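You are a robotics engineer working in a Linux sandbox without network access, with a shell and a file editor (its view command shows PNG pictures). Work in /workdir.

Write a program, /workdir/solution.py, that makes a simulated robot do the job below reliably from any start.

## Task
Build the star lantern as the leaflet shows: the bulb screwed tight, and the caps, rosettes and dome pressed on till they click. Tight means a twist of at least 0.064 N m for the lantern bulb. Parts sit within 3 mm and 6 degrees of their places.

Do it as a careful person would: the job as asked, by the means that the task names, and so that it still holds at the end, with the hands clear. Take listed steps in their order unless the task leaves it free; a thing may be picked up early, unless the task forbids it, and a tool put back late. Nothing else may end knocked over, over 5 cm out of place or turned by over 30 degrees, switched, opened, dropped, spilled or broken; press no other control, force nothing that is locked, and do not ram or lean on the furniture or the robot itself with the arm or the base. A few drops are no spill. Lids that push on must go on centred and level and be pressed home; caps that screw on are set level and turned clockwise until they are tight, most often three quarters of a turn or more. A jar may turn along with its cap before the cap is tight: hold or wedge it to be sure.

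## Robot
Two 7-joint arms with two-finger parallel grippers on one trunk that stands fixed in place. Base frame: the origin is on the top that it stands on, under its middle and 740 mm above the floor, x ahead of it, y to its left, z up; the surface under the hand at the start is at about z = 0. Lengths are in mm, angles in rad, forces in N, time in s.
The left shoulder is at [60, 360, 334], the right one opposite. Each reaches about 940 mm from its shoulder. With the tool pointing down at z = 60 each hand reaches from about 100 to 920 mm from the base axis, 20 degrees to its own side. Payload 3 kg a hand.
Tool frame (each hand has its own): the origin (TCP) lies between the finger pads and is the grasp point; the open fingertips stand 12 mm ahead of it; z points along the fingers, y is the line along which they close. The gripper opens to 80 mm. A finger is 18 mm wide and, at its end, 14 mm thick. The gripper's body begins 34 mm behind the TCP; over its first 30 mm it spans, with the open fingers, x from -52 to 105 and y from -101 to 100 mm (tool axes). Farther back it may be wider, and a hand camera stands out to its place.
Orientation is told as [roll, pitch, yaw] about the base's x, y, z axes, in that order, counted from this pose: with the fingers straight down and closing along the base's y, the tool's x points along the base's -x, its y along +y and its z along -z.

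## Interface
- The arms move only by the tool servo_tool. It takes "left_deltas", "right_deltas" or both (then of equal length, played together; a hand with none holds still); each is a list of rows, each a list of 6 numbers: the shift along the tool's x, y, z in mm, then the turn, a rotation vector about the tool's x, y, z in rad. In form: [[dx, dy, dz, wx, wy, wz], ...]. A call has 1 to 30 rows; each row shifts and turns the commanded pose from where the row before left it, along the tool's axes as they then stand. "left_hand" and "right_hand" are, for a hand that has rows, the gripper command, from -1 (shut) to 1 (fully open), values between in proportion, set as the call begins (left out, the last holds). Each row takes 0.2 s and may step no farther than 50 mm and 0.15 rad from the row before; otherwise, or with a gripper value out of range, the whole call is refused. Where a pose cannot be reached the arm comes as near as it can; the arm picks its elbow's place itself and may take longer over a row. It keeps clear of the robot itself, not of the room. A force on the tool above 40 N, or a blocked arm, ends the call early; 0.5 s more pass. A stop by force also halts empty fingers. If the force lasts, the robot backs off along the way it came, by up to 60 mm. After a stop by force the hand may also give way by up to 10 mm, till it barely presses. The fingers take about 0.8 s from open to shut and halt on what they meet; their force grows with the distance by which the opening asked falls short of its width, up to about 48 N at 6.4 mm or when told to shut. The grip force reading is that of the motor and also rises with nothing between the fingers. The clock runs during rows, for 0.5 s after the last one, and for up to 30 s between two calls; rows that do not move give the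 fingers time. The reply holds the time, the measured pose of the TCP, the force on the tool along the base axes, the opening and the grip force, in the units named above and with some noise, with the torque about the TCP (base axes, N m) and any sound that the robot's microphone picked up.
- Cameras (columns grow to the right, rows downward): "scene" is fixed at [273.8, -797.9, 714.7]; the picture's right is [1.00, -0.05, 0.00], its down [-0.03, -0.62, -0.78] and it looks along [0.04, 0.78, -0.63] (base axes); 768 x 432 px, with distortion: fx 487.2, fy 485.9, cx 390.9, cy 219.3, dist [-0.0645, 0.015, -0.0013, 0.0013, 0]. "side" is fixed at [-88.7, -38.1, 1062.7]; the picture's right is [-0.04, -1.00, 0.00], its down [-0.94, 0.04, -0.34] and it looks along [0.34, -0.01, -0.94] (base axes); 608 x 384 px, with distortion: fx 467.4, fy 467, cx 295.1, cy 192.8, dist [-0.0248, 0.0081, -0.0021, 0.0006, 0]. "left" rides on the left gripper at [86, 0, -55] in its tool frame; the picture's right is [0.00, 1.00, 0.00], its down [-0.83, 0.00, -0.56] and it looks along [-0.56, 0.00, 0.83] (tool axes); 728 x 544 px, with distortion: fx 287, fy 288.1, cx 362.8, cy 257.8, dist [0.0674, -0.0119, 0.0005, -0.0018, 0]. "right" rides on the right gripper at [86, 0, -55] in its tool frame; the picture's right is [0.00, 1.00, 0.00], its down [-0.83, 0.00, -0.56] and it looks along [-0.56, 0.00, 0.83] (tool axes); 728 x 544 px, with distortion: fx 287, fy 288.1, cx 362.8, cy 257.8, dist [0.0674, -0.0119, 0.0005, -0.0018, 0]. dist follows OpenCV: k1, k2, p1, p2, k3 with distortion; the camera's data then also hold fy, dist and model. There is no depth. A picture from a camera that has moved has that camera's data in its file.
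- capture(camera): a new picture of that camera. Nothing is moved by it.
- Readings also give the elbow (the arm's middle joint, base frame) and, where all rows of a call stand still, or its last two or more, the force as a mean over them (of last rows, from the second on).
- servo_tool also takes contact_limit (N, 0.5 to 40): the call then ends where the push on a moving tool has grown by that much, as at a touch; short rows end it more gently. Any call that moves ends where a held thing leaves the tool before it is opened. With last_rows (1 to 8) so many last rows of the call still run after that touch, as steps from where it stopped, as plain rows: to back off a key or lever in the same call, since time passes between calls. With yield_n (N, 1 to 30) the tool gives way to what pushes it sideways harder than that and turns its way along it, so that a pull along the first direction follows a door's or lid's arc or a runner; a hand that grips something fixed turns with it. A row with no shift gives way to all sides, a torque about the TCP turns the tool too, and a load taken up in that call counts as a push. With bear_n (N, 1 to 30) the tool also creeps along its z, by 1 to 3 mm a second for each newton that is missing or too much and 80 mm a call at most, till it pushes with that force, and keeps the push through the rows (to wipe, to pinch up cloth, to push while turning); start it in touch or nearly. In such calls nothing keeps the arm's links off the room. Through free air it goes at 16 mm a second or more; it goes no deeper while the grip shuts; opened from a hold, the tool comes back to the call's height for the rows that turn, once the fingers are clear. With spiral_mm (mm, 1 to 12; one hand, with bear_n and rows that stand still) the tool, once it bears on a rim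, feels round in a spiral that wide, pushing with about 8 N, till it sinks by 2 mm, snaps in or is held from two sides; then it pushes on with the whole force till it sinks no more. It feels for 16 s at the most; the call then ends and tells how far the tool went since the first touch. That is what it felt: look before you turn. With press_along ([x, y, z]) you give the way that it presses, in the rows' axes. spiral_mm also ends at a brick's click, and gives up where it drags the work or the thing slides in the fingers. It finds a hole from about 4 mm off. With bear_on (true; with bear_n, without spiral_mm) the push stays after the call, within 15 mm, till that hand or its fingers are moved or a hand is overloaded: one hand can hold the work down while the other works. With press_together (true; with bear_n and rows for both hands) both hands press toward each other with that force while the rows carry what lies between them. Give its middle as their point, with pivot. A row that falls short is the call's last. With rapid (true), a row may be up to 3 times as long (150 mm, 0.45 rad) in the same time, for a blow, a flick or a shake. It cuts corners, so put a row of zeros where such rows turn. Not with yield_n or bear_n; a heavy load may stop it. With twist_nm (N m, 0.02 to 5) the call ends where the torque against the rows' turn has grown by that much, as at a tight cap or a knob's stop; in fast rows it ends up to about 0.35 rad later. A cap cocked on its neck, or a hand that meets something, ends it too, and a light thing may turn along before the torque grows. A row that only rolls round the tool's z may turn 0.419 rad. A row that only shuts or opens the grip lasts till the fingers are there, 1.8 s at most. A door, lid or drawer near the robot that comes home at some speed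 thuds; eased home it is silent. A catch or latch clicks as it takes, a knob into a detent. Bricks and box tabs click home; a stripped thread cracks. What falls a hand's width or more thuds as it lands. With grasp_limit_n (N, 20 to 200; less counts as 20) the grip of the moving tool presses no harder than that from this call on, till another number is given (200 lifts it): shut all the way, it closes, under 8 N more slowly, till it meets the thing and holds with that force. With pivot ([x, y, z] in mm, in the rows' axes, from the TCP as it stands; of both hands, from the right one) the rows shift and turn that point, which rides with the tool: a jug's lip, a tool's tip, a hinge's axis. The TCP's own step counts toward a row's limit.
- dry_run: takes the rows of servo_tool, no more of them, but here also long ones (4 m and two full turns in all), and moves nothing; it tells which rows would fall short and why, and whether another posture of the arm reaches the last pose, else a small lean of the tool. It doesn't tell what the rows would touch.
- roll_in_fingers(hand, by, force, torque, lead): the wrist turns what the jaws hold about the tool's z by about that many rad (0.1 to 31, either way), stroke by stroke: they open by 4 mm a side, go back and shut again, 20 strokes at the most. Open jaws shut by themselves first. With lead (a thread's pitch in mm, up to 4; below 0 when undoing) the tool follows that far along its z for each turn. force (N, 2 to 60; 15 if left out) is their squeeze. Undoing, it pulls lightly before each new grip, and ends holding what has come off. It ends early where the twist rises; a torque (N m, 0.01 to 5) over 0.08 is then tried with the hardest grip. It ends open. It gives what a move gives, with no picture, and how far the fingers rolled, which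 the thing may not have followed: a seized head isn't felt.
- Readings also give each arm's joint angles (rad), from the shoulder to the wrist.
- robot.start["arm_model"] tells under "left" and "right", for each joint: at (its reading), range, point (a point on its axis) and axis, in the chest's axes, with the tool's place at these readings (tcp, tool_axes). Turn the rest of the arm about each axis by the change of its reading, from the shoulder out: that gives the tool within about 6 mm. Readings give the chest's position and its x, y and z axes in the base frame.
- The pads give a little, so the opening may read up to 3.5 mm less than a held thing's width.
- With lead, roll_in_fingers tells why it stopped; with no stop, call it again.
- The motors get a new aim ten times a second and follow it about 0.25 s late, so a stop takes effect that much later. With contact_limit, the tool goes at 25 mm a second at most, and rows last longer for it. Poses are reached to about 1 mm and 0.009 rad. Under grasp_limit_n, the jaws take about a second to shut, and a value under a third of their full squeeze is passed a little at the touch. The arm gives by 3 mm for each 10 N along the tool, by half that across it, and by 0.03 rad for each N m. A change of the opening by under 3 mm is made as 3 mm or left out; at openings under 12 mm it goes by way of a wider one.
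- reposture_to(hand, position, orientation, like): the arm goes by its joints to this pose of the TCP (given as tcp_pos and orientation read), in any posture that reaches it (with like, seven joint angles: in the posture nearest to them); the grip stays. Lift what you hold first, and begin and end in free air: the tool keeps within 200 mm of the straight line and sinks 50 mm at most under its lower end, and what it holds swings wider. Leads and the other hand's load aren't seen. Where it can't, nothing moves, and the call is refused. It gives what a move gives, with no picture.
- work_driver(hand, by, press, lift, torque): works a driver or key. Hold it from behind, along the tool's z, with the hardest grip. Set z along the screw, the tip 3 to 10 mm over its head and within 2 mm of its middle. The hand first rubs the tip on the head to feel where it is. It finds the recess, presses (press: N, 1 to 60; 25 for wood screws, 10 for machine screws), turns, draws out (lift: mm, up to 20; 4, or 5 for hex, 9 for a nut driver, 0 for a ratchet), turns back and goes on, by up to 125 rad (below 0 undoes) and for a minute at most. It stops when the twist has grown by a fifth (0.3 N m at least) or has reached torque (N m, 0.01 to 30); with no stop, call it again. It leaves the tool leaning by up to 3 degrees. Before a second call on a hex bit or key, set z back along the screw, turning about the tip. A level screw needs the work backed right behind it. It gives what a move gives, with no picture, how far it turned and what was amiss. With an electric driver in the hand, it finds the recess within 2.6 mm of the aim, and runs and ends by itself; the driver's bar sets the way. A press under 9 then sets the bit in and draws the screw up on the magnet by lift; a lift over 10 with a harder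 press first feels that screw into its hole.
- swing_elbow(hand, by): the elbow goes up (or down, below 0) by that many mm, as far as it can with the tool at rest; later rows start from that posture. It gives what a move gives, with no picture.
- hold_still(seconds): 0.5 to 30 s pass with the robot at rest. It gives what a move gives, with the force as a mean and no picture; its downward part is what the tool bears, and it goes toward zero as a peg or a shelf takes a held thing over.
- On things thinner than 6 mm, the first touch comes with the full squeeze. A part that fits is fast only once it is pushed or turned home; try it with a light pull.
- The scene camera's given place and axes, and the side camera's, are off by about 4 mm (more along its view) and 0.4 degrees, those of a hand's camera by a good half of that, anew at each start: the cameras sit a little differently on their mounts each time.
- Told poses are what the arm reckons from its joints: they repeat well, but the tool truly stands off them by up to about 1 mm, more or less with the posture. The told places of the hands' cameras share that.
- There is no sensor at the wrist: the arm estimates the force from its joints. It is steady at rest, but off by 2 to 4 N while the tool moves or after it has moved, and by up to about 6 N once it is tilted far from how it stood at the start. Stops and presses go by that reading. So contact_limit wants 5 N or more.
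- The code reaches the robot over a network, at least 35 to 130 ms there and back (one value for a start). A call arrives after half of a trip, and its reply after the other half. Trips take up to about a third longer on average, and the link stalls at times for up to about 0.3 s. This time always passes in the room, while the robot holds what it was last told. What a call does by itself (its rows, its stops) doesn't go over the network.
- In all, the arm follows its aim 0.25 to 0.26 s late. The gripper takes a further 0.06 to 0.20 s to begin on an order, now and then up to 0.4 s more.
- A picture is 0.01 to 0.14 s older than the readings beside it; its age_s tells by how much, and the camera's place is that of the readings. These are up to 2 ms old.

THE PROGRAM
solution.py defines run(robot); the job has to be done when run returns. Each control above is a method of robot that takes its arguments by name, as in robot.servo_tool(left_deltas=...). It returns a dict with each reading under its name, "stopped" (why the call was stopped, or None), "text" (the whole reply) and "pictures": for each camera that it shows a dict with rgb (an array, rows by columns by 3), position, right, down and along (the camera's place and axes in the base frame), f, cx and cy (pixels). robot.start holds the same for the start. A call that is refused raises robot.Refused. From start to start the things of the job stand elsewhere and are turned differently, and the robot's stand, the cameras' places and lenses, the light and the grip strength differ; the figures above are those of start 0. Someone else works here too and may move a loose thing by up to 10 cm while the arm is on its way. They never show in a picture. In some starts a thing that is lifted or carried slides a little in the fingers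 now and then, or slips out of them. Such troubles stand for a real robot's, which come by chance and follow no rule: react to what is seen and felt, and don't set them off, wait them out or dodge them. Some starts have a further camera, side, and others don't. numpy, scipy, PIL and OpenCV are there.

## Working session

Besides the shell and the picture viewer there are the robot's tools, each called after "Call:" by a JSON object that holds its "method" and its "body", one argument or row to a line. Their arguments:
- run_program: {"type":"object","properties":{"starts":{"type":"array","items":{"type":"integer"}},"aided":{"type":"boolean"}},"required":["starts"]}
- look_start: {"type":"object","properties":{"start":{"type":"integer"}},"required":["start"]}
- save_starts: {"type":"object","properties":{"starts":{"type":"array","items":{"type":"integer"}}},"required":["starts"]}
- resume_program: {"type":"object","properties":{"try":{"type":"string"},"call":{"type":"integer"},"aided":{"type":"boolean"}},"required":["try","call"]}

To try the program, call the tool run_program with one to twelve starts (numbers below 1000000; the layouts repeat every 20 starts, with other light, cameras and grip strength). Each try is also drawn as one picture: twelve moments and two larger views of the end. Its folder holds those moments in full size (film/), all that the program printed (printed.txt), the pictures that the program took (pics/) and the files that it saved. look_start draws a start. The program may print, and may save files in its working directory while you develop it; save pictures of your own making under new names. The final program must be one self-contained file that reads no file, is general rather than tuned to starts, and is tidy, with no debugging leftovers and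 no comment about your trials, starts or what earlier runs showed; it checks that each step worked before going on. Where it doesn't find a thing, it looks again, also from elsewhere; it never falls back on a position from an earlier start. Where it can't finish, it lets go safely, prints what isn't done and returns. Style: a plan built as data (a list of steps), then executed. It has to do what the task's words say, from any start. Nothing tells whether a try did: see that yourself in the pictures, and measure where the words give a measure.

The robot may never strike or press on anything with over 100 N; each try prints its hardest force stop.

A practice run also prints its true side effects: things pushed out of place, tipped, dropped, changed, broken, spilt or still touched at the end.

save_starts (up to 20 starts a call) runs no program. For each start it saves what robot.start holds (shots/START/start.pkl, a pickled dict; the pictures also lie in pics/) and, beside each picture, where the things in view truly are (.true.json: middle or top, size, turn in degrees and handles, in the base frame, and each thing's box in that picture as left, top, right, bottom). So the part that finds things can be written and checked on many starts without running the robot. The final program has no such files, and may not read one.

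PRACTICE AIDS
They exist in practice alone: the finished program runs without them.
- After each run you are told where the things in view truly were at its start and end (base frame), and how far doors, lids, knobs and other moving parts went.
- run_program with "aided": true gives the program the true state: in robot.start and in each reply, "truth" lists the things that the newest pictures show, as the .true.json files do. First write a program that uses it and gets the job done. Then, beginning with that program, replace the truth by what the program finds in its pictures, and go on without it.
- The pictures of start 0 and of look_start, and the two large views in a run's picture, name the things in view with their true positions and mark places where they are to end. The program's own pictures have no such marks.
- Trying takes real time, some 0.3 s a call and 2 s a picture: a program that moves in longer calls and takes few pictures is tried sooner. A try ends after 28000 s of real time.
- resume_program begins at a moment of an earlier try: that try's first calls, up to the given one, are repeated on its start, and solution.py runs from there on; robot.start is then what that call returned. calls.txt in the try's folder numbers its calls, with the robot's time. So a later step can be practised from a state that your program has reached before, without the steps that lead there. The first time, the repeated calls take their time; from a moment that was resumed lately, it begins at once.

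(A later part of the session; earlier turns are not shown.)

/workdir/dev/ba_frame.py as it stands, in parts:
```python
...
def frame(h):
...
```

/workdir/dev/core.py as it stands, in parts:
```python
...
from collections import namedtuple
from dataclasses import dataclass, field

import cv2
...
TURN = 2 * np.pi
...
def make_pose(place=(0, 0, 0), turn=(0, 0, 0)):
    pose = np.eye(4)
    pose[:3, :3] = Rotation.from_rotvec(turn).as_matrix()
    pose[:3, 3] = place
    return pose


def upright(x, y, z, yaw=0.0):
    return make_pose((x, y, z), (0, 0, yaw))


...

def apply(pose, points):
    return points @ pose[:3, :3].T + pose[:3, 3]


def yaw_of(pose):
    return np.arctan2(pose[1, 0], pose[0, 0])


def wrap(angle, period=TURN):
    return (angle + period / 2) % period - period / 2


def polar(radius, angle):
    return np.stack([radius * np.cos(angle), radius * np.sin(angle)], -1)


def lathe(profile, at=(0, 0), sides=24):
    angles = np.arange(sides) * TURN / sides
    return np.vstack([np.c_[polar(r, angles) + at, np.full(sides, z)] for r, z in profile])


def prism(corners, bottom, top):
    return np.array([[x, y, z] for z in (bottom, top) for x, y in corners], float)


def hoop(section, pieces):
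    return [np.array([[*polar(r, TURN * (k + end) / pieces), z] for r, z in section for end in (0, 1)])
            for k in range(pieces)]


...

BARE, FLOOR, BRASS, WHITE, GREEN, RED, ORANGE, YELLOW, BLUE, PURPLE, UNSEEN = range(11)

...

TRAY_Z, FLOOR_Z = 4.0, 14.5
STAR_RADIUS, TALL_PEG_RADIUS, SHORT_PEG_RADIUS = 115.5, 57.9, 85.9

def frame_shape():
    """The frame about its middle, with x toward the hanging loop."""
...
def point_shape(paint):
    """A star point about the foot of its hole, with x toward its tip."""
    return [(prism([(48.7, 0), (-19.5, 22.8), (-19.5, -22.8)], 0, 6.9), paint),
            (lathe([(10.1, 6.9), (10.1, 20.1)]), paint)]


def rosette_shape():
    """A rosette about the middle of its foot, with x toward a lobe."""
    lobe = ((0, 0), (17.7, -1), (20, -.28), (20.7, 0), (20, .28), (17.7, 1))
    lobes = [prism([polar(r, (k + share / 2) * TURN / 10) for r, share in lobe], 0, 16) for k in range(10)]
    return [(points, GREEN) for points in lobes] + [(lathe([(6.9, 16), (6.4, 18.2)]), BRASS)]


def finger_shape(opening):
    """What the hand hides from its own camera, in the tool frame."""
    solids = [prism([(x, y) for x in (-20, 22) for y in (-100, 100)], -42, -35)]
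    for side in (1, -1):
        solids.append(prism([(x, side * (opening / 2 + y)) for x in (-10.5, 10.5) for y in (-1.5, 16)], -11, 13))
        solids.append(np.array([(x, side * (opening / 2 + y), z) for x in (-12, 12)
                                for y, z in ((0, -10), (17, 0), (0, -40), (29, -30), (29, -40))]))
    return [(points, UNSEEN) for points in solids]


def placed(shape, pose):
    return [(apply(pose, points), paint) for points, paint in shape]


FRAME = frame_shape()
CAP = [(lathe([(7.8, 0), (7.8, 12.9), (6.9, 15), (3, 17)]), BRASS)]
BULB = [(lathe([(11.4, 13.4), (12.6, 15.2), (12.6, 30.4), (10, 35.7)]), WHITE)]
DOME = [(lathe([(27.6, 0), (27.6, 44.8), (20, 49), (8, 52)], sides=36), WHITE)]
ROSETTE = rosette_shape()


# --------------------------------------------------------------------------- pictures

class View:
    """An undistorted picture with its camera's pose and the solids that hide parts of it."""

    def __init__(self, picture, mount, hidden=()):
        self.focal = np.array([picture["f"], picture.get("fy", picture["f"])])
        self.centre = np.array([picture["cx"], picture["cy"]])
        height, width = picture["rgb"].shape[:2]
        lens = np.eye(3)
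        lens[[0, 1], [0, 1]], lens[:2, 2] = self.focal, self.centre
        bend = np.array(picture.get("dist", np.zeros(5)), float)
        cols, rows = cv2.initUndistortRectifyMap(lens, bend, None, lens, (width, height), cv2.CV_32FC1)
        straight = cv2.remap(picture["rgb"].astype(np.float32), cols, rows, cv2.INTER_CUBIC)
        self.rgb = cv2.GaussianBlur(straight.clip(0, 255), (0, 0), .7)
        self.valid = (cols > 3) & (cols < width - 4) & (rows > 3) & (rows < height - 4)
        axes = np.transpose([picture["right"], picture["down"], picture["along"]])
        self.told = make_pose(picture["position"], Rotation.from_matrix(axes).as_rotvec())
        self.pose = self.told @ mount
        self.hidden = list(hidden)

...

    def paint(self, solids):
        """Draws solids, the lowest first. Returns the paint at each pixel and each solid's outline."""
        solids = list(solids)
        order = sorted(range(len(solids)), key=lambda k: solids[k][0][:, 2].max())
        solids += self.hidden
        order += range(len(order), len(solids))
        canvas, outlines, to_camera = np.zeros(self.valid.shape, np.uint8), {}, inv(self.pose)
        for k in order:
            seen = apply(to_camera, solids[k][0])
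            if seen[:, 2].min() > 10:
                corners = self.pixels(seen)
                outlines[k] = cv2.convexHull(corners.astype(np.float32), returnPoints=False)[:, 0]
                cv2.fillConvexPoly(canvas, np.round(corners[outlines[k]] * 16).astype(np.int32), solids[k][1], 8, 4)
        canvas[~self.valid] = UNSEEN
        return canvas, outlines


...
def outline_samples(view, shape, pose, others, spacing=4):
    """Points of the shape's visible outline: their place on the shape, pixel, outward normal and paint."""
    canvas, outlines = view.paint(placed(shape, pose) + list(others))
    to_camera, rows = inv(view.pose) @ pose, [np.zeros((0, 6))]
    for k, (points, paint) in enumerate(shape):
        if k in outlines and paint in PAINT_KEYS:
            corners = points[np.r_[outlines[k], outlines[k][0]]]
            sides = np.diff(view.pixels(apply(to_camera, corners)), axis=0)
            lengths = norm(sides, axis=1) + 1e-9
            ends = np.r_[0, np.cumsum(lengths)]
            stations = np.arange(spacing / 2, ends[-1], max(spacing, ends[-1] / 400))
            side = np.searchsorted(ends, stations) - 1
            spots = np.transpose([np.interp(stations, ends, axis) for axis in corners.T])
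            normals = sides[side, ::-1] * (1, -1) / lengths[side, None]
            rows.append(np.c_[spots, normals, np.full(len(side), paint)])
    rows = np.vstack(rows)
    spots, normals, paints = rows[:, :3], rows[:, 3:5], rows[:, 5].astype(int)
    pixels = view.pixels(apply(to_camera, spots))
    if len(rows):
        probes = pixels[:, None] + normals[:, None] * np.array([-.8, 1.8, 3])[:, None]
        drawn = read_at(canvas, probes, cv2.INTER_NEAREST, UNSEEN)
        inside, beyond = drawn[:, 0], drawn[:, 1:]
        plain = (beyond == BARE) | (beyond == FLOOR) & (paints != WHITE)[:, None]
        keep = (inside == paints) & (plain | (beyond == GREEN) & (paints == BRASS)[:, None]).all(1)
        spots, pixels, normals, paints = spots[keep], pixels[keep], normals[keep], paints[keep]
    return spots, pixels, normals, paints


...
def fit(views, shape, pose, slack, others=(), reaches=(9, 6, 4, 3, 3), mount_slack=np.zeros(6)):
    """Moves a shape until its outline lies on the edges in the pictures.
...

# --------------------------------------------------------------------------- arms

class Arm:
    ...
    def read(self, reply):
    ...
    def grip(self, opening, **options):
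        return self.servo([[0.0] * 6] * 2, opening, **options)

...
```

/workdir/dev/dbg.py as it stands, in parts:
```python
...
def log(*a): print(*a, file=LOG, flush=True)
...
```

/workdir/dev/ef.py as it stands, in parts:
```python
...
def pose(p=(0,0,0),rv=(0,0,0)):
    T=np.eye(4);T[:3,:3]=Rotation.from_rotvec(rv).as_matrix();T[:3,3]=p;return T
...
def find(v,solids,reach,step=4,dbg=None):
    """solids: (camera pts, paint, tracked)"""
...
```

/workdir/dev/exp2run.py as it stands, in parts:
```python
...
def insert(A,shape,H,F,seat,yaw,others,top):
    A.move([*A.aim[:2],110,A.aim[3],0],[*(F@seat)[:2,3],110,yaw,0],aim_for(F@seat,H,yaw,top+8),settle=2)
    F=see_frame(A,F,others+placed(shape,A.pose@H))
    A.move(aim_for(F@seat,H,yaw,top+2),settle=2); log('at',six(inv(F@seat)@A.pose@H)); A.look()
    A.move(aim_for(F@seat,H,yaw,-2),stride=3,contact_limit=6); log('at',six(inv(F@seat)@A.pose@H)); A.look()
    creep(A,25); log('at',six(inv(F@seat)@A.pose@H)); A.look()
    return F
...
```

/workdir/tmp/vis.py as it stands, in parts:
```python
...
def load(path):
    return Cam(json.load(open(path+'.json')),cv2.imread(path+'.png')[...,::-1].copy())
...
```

View /workdir/tmp/a.png

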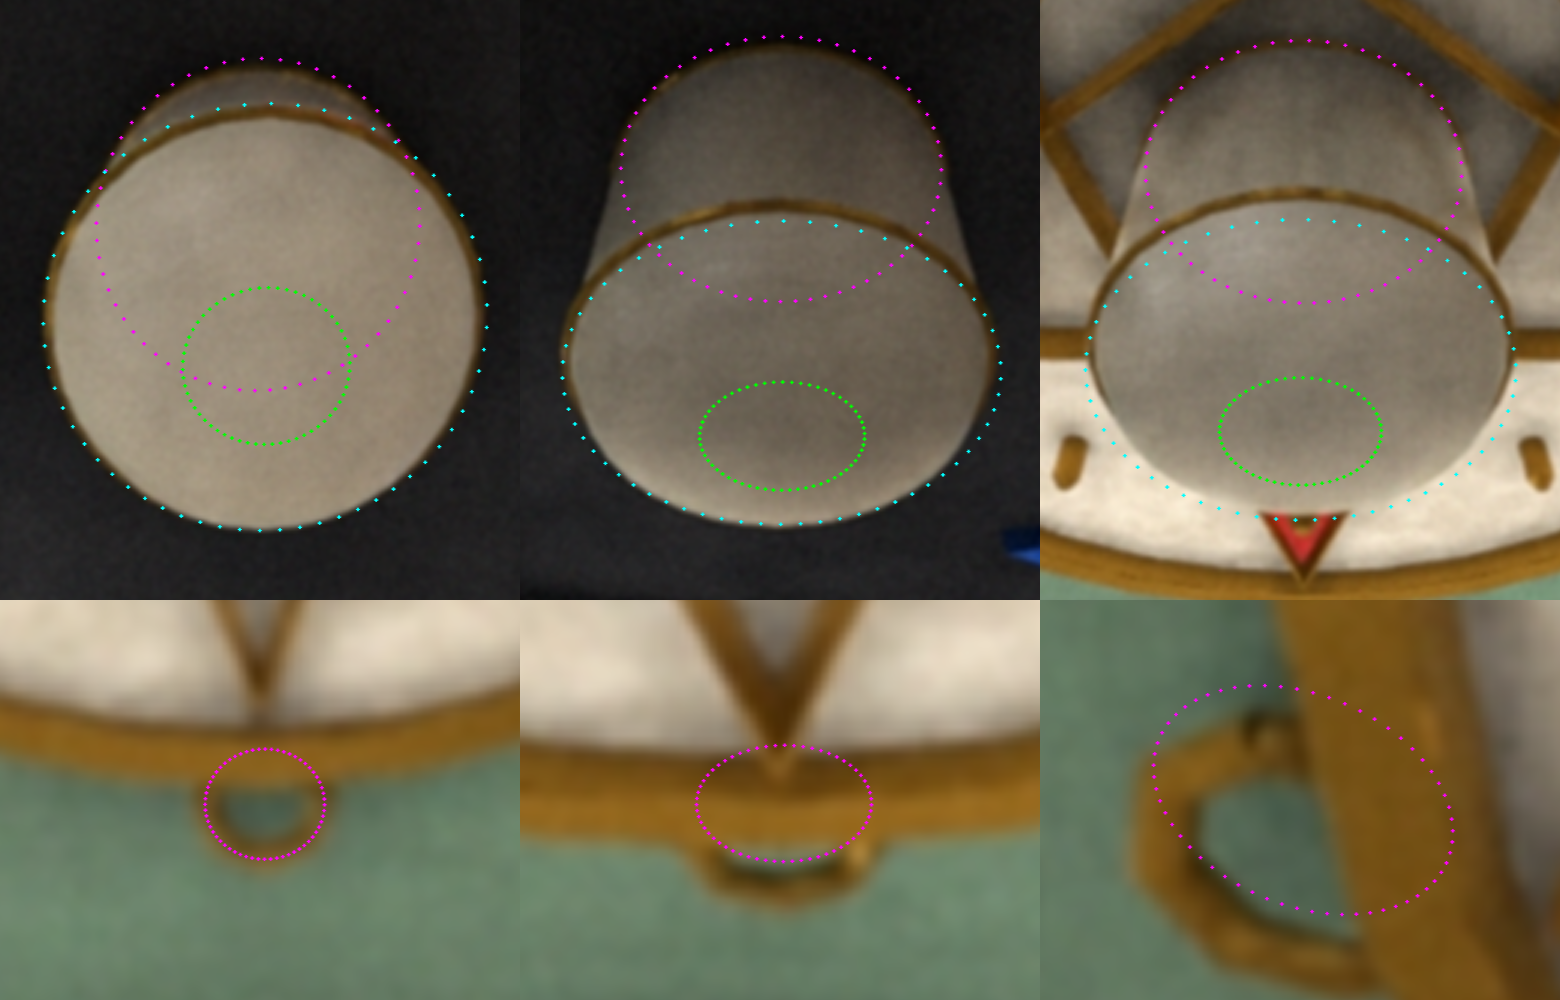

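```bash
cd /workdir && cp dev/core.py dev/core_v0.py && python3 - <<'E'
s=open('dev/core.py').read()
s=s.replace("from dataclasses import dataclass, field\n","")
s=s[:s.index("# --------------------------------------------------------------------------- arms")]
s=s.replace('''def apply(pose, points):''','''def aim_of(pose, yaw_near):
    yaw = yaw_near + wrap(np.arctan2(-pose[0, 1], pose[1, 1]) - yaw_near)
    return np.r_[pose[:3, 3], yaw, np.arctan2(pose[2, 0], -pose[2, 2])]


def raised(aim, by):
    return aim + (0, 0, by, 0, 0)


def line(start, goal, stride=40, swing=.13):
    """Aims in even steps from behind start up to goal."""
    count = int(max(norm(goal[:3] - start[:3]) / stride, norm(goal[3:] - start[3:]) / swing)) + 1
    return list(np.linspace(start, goal, count + 1)[1:])


def apply(pose, points):''')
s=s.replace('''def hoop(section''','''def block(xs, ys, zs):
    return prism([(x, y) for x in xs for y in ys], *zs)


def hoop(section''')
s=s.replace("solids = [prism([(x, y) for x in (-20, 22) for y in (-100, 100)], -42, -35)]","solids = [block((-20, 22), (-100, 100), (-42, -35))]")
s=s.replace("solids.append(prism([(x, side * (opening / 2 + y)) for x in (-10.5, 10.5) for y in (-1.5, 16)], -11, 13))","solids.append(block((-10.5, 10.5), side * (opening / 2 + np.array([-1.5, 16])), (-11, 13)))")
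s=s.replace("PURPLE, UNSEEN = range(11)","PURPLE, TABLE, TRAY, UNSEEN = range(13)")
s=s.replace('''TRAY_Z, FLOOR_Z = 4.0, 14.5''','''# Hue (degrees), saturation and value between which a paint is seen.
PAINT_RANGES = {BRASS: ((29, 62), (.48, 1), (.1, 1)), YELLOW: ((31, 62), (.55, 1), (.15, 1)),
                RED: ((-20, 10), (.5, 1), (.08, 1)), ORANGE: ((11, 30), (.6, 1), (.12, 1)),
                GREEN: ((105, 165), (.52, 1), (.05, 1)), BLUE: ((205, 243), (.5, 1), (.1, 1)),
                PURPLE: ((248, 300), (.38, 1), (.1, 1)), TABLE: ((100, 175), (.14, .5), (.12, 1))}

TRAY_Z, RIM_Z, FLOOR_Z = 4.0, 14.0, 14.5''')
a=s.index("FRAME = frame_shape()"); b=s.index("# --------------------------------------------------------------------------- pictures")
s=s[:a]+'''FRAME = frame_shape()
LOOP = [(points + (132.5, 0, 0), BRASS) for points in hoop([(7.5, 12), (7.5, 14), (10.5, 14), (10.5, 12)], 12)]
POST = [(block((-100, 125), (-60, 60), (0, 1000)), UNSEEN)]
CAP_SHAPE = [(lathe([(7.8, 0), (7.8, 12.9), (6.9, 15), (3, 17)]), BRASS)]
BULB_SHAPE = [(lathe([(11.4, 13.4), (12.6, 15.2), (12.6, 30.4), (10, 35.7)]), WHITE)]
DOME_SHAPE = [(lathe([(27.2, 0), (27.2, 43)], sides=36), WHITE),
              (lathe([(27.8, 43), (27.8, 44.5)], sides=36), BRASS),
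              (lathe([(26.6, 44.5), (23, 49), (16, 52.5), (6, 54.5)], sides=36), WHITE)]


'''+s[b:]
s=s.replace('''        lens = np.eye(3)
''','''        self.lens = lens = np.eye(3)
''')
s=s.replace('''    def paint(self, solids):''','''    def shows(self, paint):
        """Where the picture has the colour of a paint."""
        red, green, blue = cv2.split(self.rgb)
        hue, saturation, value = cv2.split(cv2.cvtColor(self.rgb / 255, cv2.COLOR_RGB2HSV))
        if paint == WHITE:
            return (saturation < .33) & (value > .3) & (red > .96 * green) & (red > .97 * blue)
        if paint == TRAY:
            return ~self.shows(TABLE) & ((value < .2) | (value < .6) & (saturation < .4) & (blue > red))
        low, high = np.transpose(PAINT_RANGES[paint])
        return cv2.inRange(cv2.merge([(hue + 30) % 360 - 30, saturation, value]), low, high) > 0

    def from_above(self, mask, z):
        """A mask of the picture laid on the map, taking all that it shows to be at height z."""
        plane = (inv(self.pose) @ upright(*MAP_CORNER, z))[:3, [0, 1, 3]]
        flags = cv2.INTER_LINEAR | cv2.WARP_INVERSE_MAP
        return cv2.warpPerspective(mask.astype(np.uint8) * 255, self.lens @ plane, MAP_SIZE, flags=flags) > 127

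    def paint(self, solids):''')
s=s.replace('''# --------------------------------------------------------------------------- pictures
''','''# --------------------------------------------------------------------------- pictures
# A map shows the table from above with a cell for each mm, and is indexed [y, x].

MAP_CORNER, MAP_SIZE = np.array([0, -850]), (850, 1700)


def cell_of(places):
    cells = np.clip(np.round(places[..., :2] - MAP_CORNER), 0, np.subtract(MAP_SIZE, 1)).astype(int)
    return cells[..., 1], cells[..., 0]


def disc(radius):
    return cv2.getStructuringElement(cv2.MORPH_ELLIPSE, (2 * radius + 1,) * 2)

''')
s=s.replace("(plain | (beyond == GREEN) & (paints == BRASS)[:, None])","(plain | np.isin(beyond, (GREEN, WHITE)) & (paints == BRASS)[:, None])")
s+='''def coverage(view, shape, pose, paint, others=()):
    """The share of the shape's visible paint that has its colour in the picture, and its area (pixels)."""
    others = [(points, UNSEEN if other == paint else other) for points, other in others]
    drawn = view.paint(placed(shape, pose) + others)[0] == paint
    return (view.shows(paint) & drawn).sum() / max(drawn.sum(), 1), drawn.sum()


'''
open('dev/core.py','w').write(s)
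E
cat > dev/find.py <<'E'
# --------------------------------------------------------------------------- parts

# width: across the grip. tips, top: heights of the gripping fingertips and of the part's top
# over its foot. turns: in how many even turns it fits its seat. squeeze: the grip's force in N.
Part = namedtuple("Part", "name shape paint width tips top turns squeeze")

BULB = Part("bulb", BULB_SHAPE, WHITE, 25, 14, 35.7, 20, 20)
CAP = Part("cap", CAP_SHAPE, BRASS, 15.6, 3.5, 17, 20, 40)
ROSETTE = Part("rosette", rosette_shape(), GREEN, 40, 8.5, 20, 10, 40)
DOME = Part("dome", DOME_SHAPE, WHITE, 55, 24, 54.5, 20, 25)
POINTS = [Part(name + " point", point_shape(paint), paint, 20, 8.5, 20, 1, 35) for name, paint in
          (("red", RED), ("yellow", YELLOW), ("blue", BLUE), ("orange", ORANGE), ("purple", PURPLE))]
PARTS = [DOME, *POINTS, ROSETTE, BULB, CAP]


# --------------------------------------------------------------------------- finding things

FRAME_SLACK = (5, 5, 2, .004, .004, .05)
WIDE_REACHES = (14, 9, 6, 4, 3, 3)


def fit_frame(views, pose, others=()):
    """The frame's pose if it lies near the given one, else None."""
    found = fit(views, FRAME, pose, FRAME_SLACK, others, WIDE_REACHES)
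    return found.pose if found.share > .6 and found.matched > 150 else None


def find_frame(view, others=()):
    """Finds the frame by its ring and its star. Any of the five tips may come out as the loop's."""
    brass = view.from_above(view.shows(BRASS), 19).astype(np.float32)
    offsets = np.arange(-64, 65) * 2
    ring = (np.abs(np.hypot(*np.meshgrid(offsets, offsets)) - 122.5) < 4).astype(np.float32)
    score = cv2.filter2D(cv2.blur(brass, (3, 3))[::2, ::2], -1, ring / ring.sum(), borderType=cv2.BORDER_CONSTANT)
    centre = np.array(cv2.minMaxLoc(score)[3]) * 2 + MAP_CORNER
    tips = np.arange(5) * TURN / 5
    ribs = np.linspace(polar(STAR_RADIUS, tips), polar(STAR_RADIUS, tips + 2 * TURN / 5), 80).reshape(-1, 2)
    ribs, brass = np.c_[ribs, np.zeros(len(ribs))], cv2.blur(brass, (5, 5))
    poses = [upright(*centre, 0, yaw) for yaw in np.linspace(0, TURN / 5, 72)]
    return fit_frame([view], max(poses, key=lambda pose: brass[cell_of(apply(pose, ribs))].sum()), others)


def turn_to_loop(views, pose):
    """Turns the frame's pose to the tip that has the hanging loop. None if no view shows it clearly."""
    poses = [pose @ upright(0, 0, 0, k * TURN / 5) for k in range(5)]
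    shares = np.zeros(5)
    for k, turned in enumerate(poses):
        seen = np.array([coverage(view, LOOP, turned, BRASS, placed(FRAME, pose)) for view in views])
        shares[k] = (seen[:, 0] * seen[:, 1]).sum() / (seen[:, 1].sum() + 30)
    second, best = np.sort(shares)[-2:]
    return poses[np.argmax(shares)] if best > max(.15, 2.5 * second) else None


def find_leaflet(views, frame):
    """The standing leaflet as a flight of blocks, found by its white lower edge behind the frame."""
    edge = np.zeros(MAP_SIZE[::-1], bool)
    for view in views:
        free = view.paint(placed(FRAME, frame))[0] == BARE
        paper, table = (view.from_above(view.shows(paint) & free, 0) for paint in (WHITE, TABLE))
        edge |= np.roll(paper, -2, 1) & np.roll(paper, -5, 1) & np.roll(table, 3, 1) & np.roll(table, 7, 1)
    spots = np.argwhere(edge)[:, ::-1] + MAP_CORNER - frame[:2, 3]
    spots = spots[(spots[:, 0] > 100) & (spots[:, 0] < 330) & (np.abs(spots[:, 1]) < 400)]
    lines = [(np.histogram(spots @ polar(1, yaw), 90, (60, 420))[0], yaw) for yaw in np.arange(-.5, .5, .01)]
    counts, yaw = max(lines, key=lambda found: found[0].max())
    if counts.max() < 100:
        return []
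    distance = 62 + 4 * np.argmax(counts)
    along = spots[np.abs(spots @ polar(1, yaw) - distance) < 4] @ polar(1, yaw + TURN / 4)
    first, last = np.quantile(along, (.01, .99))
    spare = 15 + max(0, LEAFLET_WIDTH - (last - first))
    steps = [(block((distance + 12 * k, distance + 240), (first - spare, last + spare), (0, 20 * (k + 1))), UNSEEN)
             for k in range(13)]
    return placed(steps, upright(*frame[:2, 3], 0, yaw))


class Ground:
    """Maps of what a view shows of the table: where it is bare, and how high the trays make it."""

    def __init__(self, view, scenery):
        free = view.paint(scenery)[0] == BARE
        self.bare = view.from_above(view.shows(TABLE) & free, 0)
        dark = view.from_above(view.shows(TRAY) & free, RIM_Z / 2).astype(np.uint8)
        trays = np.zeros_like(dark)
        for outline in cv2.findContours(cv2.morphologyEx(dark, cv2.MORPH_OPEN, disc(5)),
                                        cv2.RETR_EXTERNAL, cv2.CHAIN_APPROX_SIMPLE)[0]:
            if cv2.contourArea(outline) > 10000:
                cv2.fillConvexPoly(trays, cv2.convexHull(outline), 1)
        self.trays = trays > 0
        self.heights = (trays * RIM_Z - cv2.erode(trays, disc(10)) * (RIM_Z - TRAY_Z)).astype(np.float32)


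def blobs(mask, least, most):
    """The places (x, y) in each patch of a map's mask whose area lies between least and most."""
    mask = cv2.morphologyEx(mask.astype(np.uint8), cv2.MORPH_OPEN, disc(2))
    for outline in cv2.findContours(mask, cv2.RETR_EXTERNAL, cv2.CHAIN_APPROX_NONE)[0]:
        if least < cv2.contourArea(outline) < most:
            moments = cv2.moments(outline)
            yield np.array([moments["m10"], moments["m01"]]) / moments["m00"] + MAP_CORNER, outline[:, 0] + MAP_CORNER


def find_parts(view, ground, scenery, level):
    """The loose parts in a view from above, as (part, pose). level is the table's height."""
    found, others = [], list(scenery)
    support = cv2.dilate((ground.bare | ground.trays).astype(np.uint8), disc(2))
    for part in PARTS:
        outline = np.vstack([points for points, _ in part.shape])[:, :2].astype(np.float32)
        area = cv2.contourArea(cv2.convexHull(outline))
        mask = view.shows(part.paint) & (view.paint(others)[0] == BARE)
        for middle, rim in blobs(view.from_above(mask, TRAY_Z + .6 * part.top), .5 * area, 2.5 * area):
            around = rim + 10 * (rim - middle) / norm(rim - middle, axis=1, keepdims=True)
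            if support[cell_of(around)].mean() < .5:
                continue
            tip = rim[np.argmax(norm(rim - middle, axis=1))] - middle
            yaw = np.arctan2(tip[1], tip[0]) + (np.array([0, .21, -.21]) if part is ROSETTE else np.zeros(1))
            z = level + TRAY_Z * ground.trays[cell_of(middle)]
            best = max((fit([view], part.shape, upright(*middle, z, each), (8, 8, 0, 0, 0, .2), others) for each in yaw),
                       key=lambda each: each.matched)
            if best.share > .6 and coverage(view, part.shape, best.pose, part.paint, others)[0] > .6:
                found.append((part, best.pose))
                others += placed(part.shape, best.pose)
    return found


E
sed -i 's/^STAR_RADIUS, TALL_PEG_RADIUS, SHORT_PEG_RADIUS = 115.5, 57.9, 85.9/&\nLEAFLET_WIDTH = 400/' dev/core.py
cat > tmp/t1.py <<'E'
import sys,time,pickle; sys.path.insert(0,'dev')
exec(open('dev/core.py').read()+open('dev/find.py').read())
np.set_printoptions(precision=1,suppress=True)
def hand(rep,s):
    P=make_pose(rep[s+'_tcp_pos']); P[:3,:3]=Rotation.from_euler('xyz',rep[s+'_orientation']).as_matrix()*(-1,1,-1); return P
ims=[]
for st in (1,3,4):
    d=pickle.load(open(f'runs/005_start{st}/log.pkl','rb')); T=d['start']['truth']
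    V=[View(l['pic'],np.eye(4),placed(finger_shape(80),hand(l['rep'],l['side']))) for l in (d['log'][0],d['log'][14])]
    t=time.time(); Fs=[find_frame(v) for v in V]; print([(F[:3,3],np.degrees(yaw_of(F))) for F in Fs],time.time()-t)
    for v,F in zip(V,Fs):
        G=turn_to_loop([v],F); print(' loop',None if G is None else np.degrees(yaw_of(G)),T[0]['yaw']+90,[round(coverage(v,LOOP,F@upright(0,0,0,k*TURN/5),BRASS,placed(FRAME,F))[0],2) for k in range(5)])
    F=Fs[1]; t=time.time(); Lf=find_leaflet(V,F); print(' leaflet',Lf[0][0][:2].ravel(),time.time()-t)
    for v,F in zip(V,Fs):
        t=time.time(); sc=placed(FRAME,F)+Lf; g=Ground(v,sc); P=find_parts(v,g,sc,0); print(' ',round(time.time()-t,1),[(p.name,*np.round(T_[:2,3]).astype(int).tolist(),round(np.degrees(yaw_of(T_)))) for p,T_ in P])
        c=v.paint(sc+[s for p,T_ in P for s in placed(p.shape,T_)])[0]; im=v.rgb[...,::-1].astype(np.uint8).copy(); im[cv2.Canny(c*19,10,10)>0]=(255,0,255)
        m=np.dstack([g.heights*15,g.bare*120,g.heights*15]).astype(np.uint8).transpose(1,0,2); m=cv2.resize(m,(728,364))
        ims.append(np.vstack([im,m]))
cv2.imwrite('tmp/a.png',cv2.resize(np.vstack([np.hstack(ims[0::2]),np.hstack(ims[1::2])]),None,fx=.7,fy=.7,interpolation=cv2.INTER_AREA))
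E
python3 tmp/t1.py
```

```text
[(array([321. , -38.8,   0.2]), np.float64(1.1233870778157453)), (array([320.9, -36.4,  -0.7]), np.float64(1.0499993526767941))] 0.18213486671447754
 loop 1.1233870778157453 1.0 [np.float64(0.57), np.float64(0.0), np.float64(0.01), np.float64(0.0), np.float64(0.0)]
 loop 1.0499993526767941 1.0 [np.float64(0.58), np.float64(0.0), np.float64(0.0), np.float64(0.02), np.float64(0.0)]
 leaflet [ 506.9 -207.     0.   506.9  228.     0. ] 0.0512235164642334
  0.3 [('red point', 402, 238, -91), ('yellow point', 257, 381, -109), ('blue point', 423, 341, -96), ('orange point', 240, 272, -88), ('purple point', 341, 363, -107)]
  0.7 [('rosette', 409, -245, -49), ('rosette', 340, -254, 130), ('rosette', 417, -315, -140), ('rosette', 344, -323, -138), ('rosette', 352, -392, -124), ('bulb', 422, -382, 100), ('cap', 275, -254, -31), ('cap', 229, -293, -170), ('cap', 279, -329, -146), ('cap', 236, -373, 25), ('cap', 288, -403, 39)]
[(array([300.6,  -2. ,  -2.3]), np.float64(67.11601202025537)), (array([302.9,   1.4,  -0.4]), np.float64(67.39764522878602))] 0.1870887279510498
 loop -4.8838592453339835 -5.0 [np.float64(0.0), np.float64(0.02), np.float64(0.0), np.float64(0.0), np.float64(0.41)]
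 loop -4.602459704210981 -5.0 [np.float64(0.0), np.float64(0.0), np.float64(0.0), np.float64(0.0), np.float64(0.46)]
 leaflet [ 476.2 -134.6    0.   520.7  309.     0. ] 0.04483199119567871
  0.3 [('yellow point', 230, 384, -107), ('blue point', 396, 352, -92), ('orange point', 218, 275, -85), ('purple point', 314, 370, -104)]
  0.7 [('rosette', 372, -216, 72), ('rosette', 305, -237, -39), ('rosette', 393, -283, -92), ('rosette', 322, -305, -25), ('rosette', 343, -372, 30), ('bulb', 409, -349, -71), ('cap', 242, -250, -20), ('cap', 203, -297, 16), ('cap', 259, -323, 42), ('cap', 224, -374, 31), ('cap', 282, -394, 50)]
[(array([290.9,   1.1,  -0.5]), np.float64(58.877143161181316)), (array([289.2,  -0.3,  -0.5]), np.float64(58.58383092891083))] 0.17799663543701172
 loop -85.12270948169075 -85.0 [np.float64(0.0), np.float64(0.0), np.float64(0.0), np.float64(0.56), np.float64(0.0)]
 loop -85.41624461671341 -85.0 [np.float64(0.0), np.float64(0.0), np.float64(0.0), np.float64(0.62), np.float64(0.0)]
 leaflet [ 507.2 -281.     0.   507.2  165.     0. ] 0.04598832130432129
  0.3 [('dome', 316, 260, 25), ('red point', 401, 271, -82), ('yellow point', 238, 393, -102), ('blue point', 410, 375, -89), ('orange point', 235, 282, -80), ('purple point', 324, 386, -99)]
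  0.7 [('rosette', 417, -238, -160), ('rosette', 347, -240, -54), ('rosette', 419, -309, -1), ('rosette', 345, -311, -147), ('rosette', 347, -380, -131), ('bulb', 417, -376, -47), ('cap', 282, -236, -51), ('cap', 232, -270, 14), ('cap', 279, -310, 15), ('cap', 232, -350, 24), ('cap', 282, -385, -151)]
```

View /workdir/tmp/a.png

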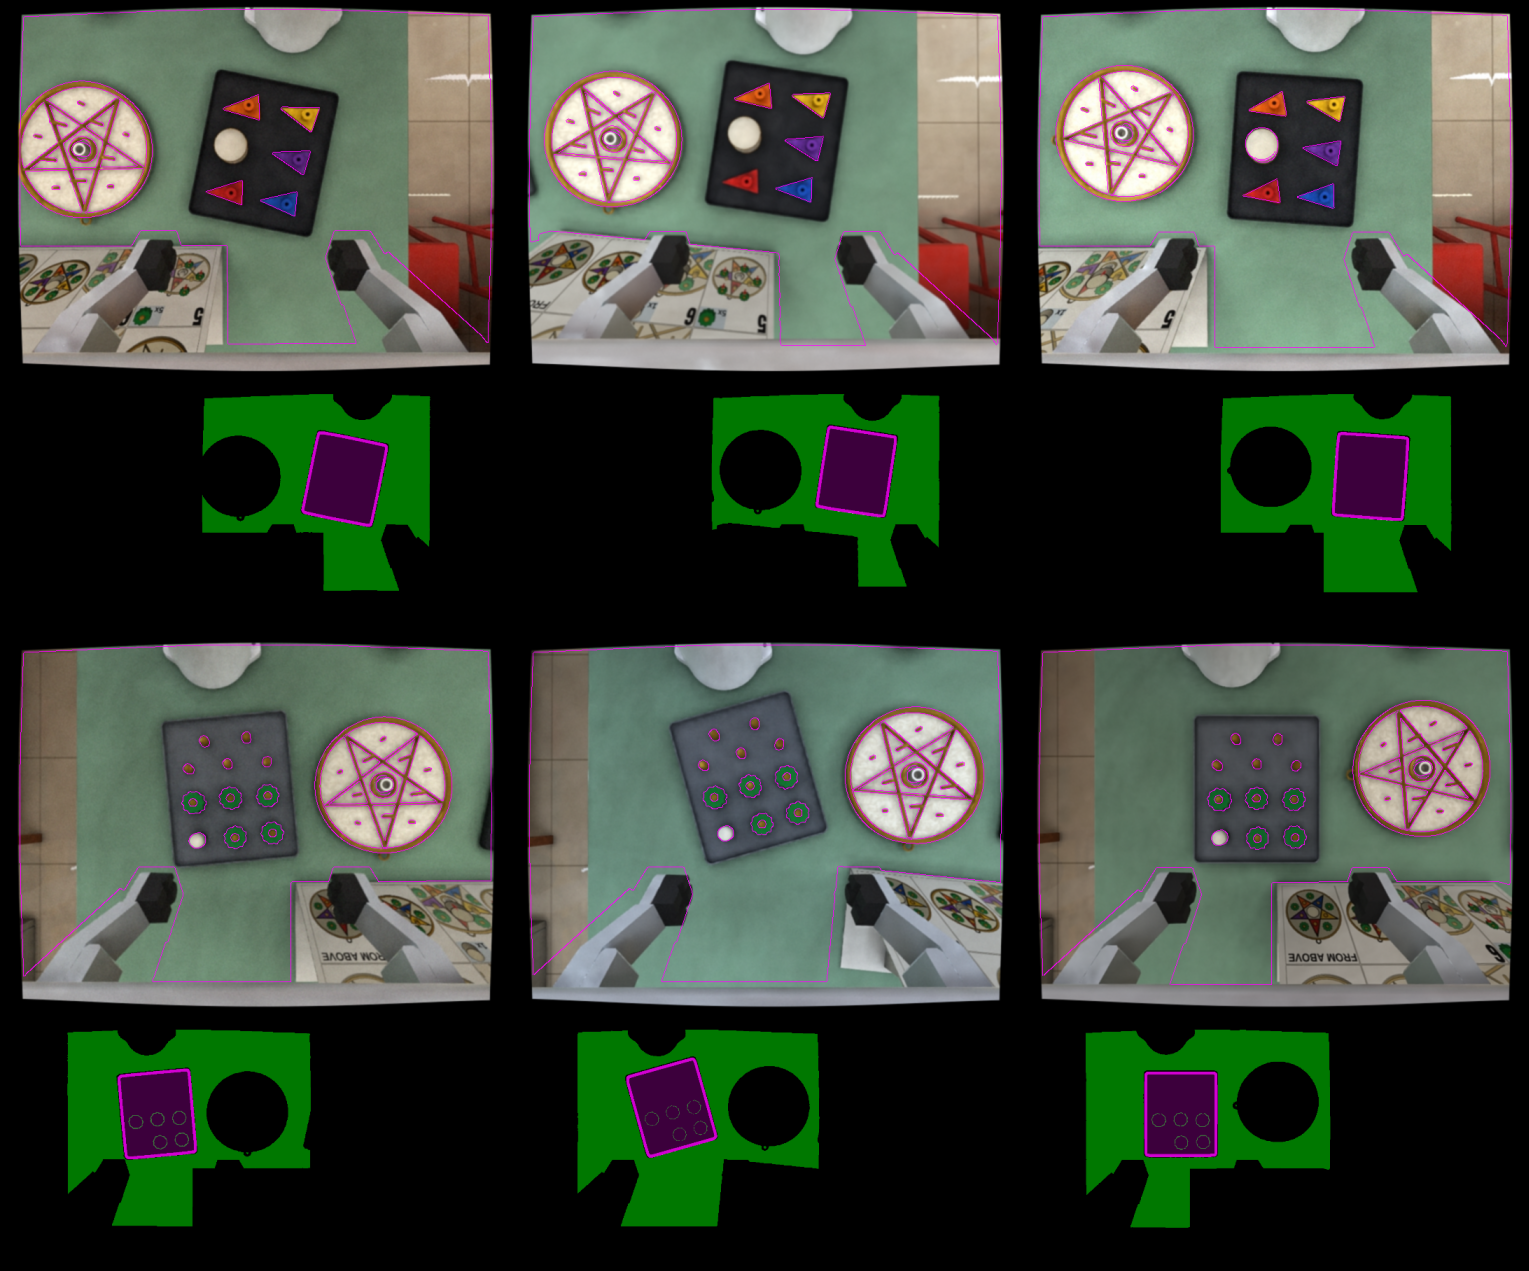

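```bash
cd /workdir && sed 's/^            if best.share > .6/            print(part.name,middle,yaw,best.pose[:2,3],best.matched,best.share,coverage(view, part.shape, best.pose, part.paint, others))\n&/' dev/find.py > tmp/find_d.py && sed "s#dev/find.py#tmp/find_d.py#" tmp/t1.py > tmp/t1d.py && python3 tmp/t1d.py | grep -v "loop\|leaflet\|^\[\|^  " | cut -c1-150 | sed 's/np.float64//;s/np.int64//' | awk 'NR<=6||/dome|red|bulb/||NR%5==0'
cat > tmp/g2.py <<'E'
exec(open('dev/core.py').read()+open('dev/find.py').read()); import sys; sys.path.insert(0,'dev'); from off import pic
P='runs/008_start1/pics/'
V=[View(pic(P+n),np.eye(4)) for n in('007_left','010_left','012_left','015_left')]
r=fit(V,FRAME,upright(322,-37,0,.02),(5,5,2,.003,.003,.1),reaches=(9,9,6,4,3,3),mount_slack=(3,3,3,.005,.005,.005)); M=r.mount; F=r.pose
V=[View(pic(P+n),M) for n in('184_left','186_left')]
def shape(rw,rr,zr,t1,t2): return [(lathe([(rw,0),(rw,zr)],sides=36),WHITE),(lathe([(rr,zr),(rr,zr+1.5)],sides=36),BRASS),(lathe([(26.4,zr+1.5),(22.5,zr+1.5+t1*.55),(15,zr+1.5+t1*.85),(5,zr+1.5+t1)],sides=36),WHITE)]
for zr in (42,43,44,45,46):
  for t1 in (5,7,9,11):
    s=shape(27.2,27.8,zr,t1,0); r=fit(V,s,upright(317,242.4,5.1),(3,3,.3,0,0,0)); print(zr,t1,np.round(r.pose[:3,3],1),r.matched,round(r.share,2),end=' | ')
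  print()
E
python3 tmp/g2.py
```

```text
dome [316.3 239. ] [0.5] [316.4 240.2] 35 0.5833333333333334 ((0.9475218658892128), (1715))
red point [401.9 236.2] [-1.6] [402.1 238.4] 33 0.9166666666666666 ((0.9968782518210197), (961))
yellow point [259.  374.5] [-1.9] [257.1 380.5] 34 0.8947368421052632 ((0.9942748091603053), (1048))
blue point [421.9 336.5] [-1.7] [422.9 341.5] 30 0.8333333333333334 ((0.9989528795811519), (955))
orange point [243.4 268. ] [-1.5] [240.  271.6] 30 0.7894736842105263 ((0.9892787524366472), (1026))
purple point [340.9 358. ] [-1.9] [340.9 363.5] 34 0.9444444444444444 ((0.993933265925177), (989))
rosette [ 344.4 -323.5] [-2.4 -2.2 -2.6] [ 344.3 -323.4] 31 0.8857142857142857 ((0.9009009009009009), (666))
bulb [ 422.7 -383.8] [1.7] [ 421.5 -382. ] 16 0.9411764705882353 ((0.9782608695652174), (414))
cap [ 279.4 -329. ] [-2.5] [ 278.5 -329.5] 10 0.9090909090909091 ((0.76875), (160))
dome [665.  383.5] [1.5] [664.9 383.6] 0 0.0 ((0.23337155963302753), (1744))
dome [296.7 246.9] [0.3] [295.6 246.5] 30 0.4838709677419355 ((0.9988808058198098), (1787))
red point [380.4 246.4] [-1.6] [379.2 249.9] 21 0.5833333333333334 ((0.9968253968253968), (945))
rosette [ 372.1 -216.4] [1.2 1.4 1. ] [ 372.  -216.3] 32 0.9411764705882353 ((0.9319526627218935), (676))
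bulb [ 410.9 -348. ] [-1.2] [ 409.2 -349. ] 16 0.9411764705882353 ((0.6829896907216495), (388))
cap [ 282.5 -393.6] [0.9] [ 282. -394.] 10 0.9090909090909091 ((0.6724137931034483), (174))
dome [316.6 260. ] [0.4] [315.8 259.7] 42 0.6268656716417911 ((0.9988207547169812), (1696))
red point [401.4 266.3] [-1.5] [400.9 270.5] 22 0.6285714285714286 ((0.9967948717948718), (936))
orange point [239.6 277.4] [-1.4] [235.4 281.7] 34 0.8947368421052632 ((0.9884281581485053), (1037))
rosette [ 344.8 -310.6] [-2.6 -2.4 -2.8] [ 344.8 -310.6] 34 0.9714285714285714 ((0.9285714285714286), (658))
bulb [ 417.5 -377.6] [-0.8] [ 416.9 -376.3] 17 1.0 ((0.9633251833740831), (409))
cap [ 279.6 -310.3] [0.3] [ 278.9 -310.4] 11 1.0 ((0.7452229299363057), (157))
42 5 [317.1 242.5   5.8] 123 0.42 | 42 7 [317.1 242.5   5.8] 129 0.44 | 42 9 [317.2 242.6   6.1] 130 0.44 | 42 11 [317.  242.4   6.3] 154 0.52 | 
43 5 [317.1 242.4   5.8] 144 0.48 | 43 7 [317.1 242.4   6.1] 154 0.51 | 43 9 [317.1 242.4   6.3] 175 0.59 | 43 11 [316.9 242.3   5.7] 170 0.57 | 
44 5 [317.2 242.4   6.1] 174 0.58 | 44 7 [317.2 242.4   6.2] 196 0.65 | 44 9 [317.2 242.4   5.7] 202 0.67 | 44 11 [316.9 242.4   5.1] 174 0.58 | 
45 5 [317.2 242.3   5.6] 201 0.67 | 45 7 [317.1 242.3   5.6] 212 0.7 | 45 9 [317.2 242.4   5.1] 202 0.67 | 45 11 [317.2 242.3   4.9] 180 0.6 | 
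46 5 [317.  242.3   5. ] 198 0.65 | 46 7 [317.1 242.3   4.8] 203 0.67 | 46 9 [317.1 242.3   4.6] 174 0.57 | 46 11 [317.  242.4   4.8] 178 0.58 | 
```

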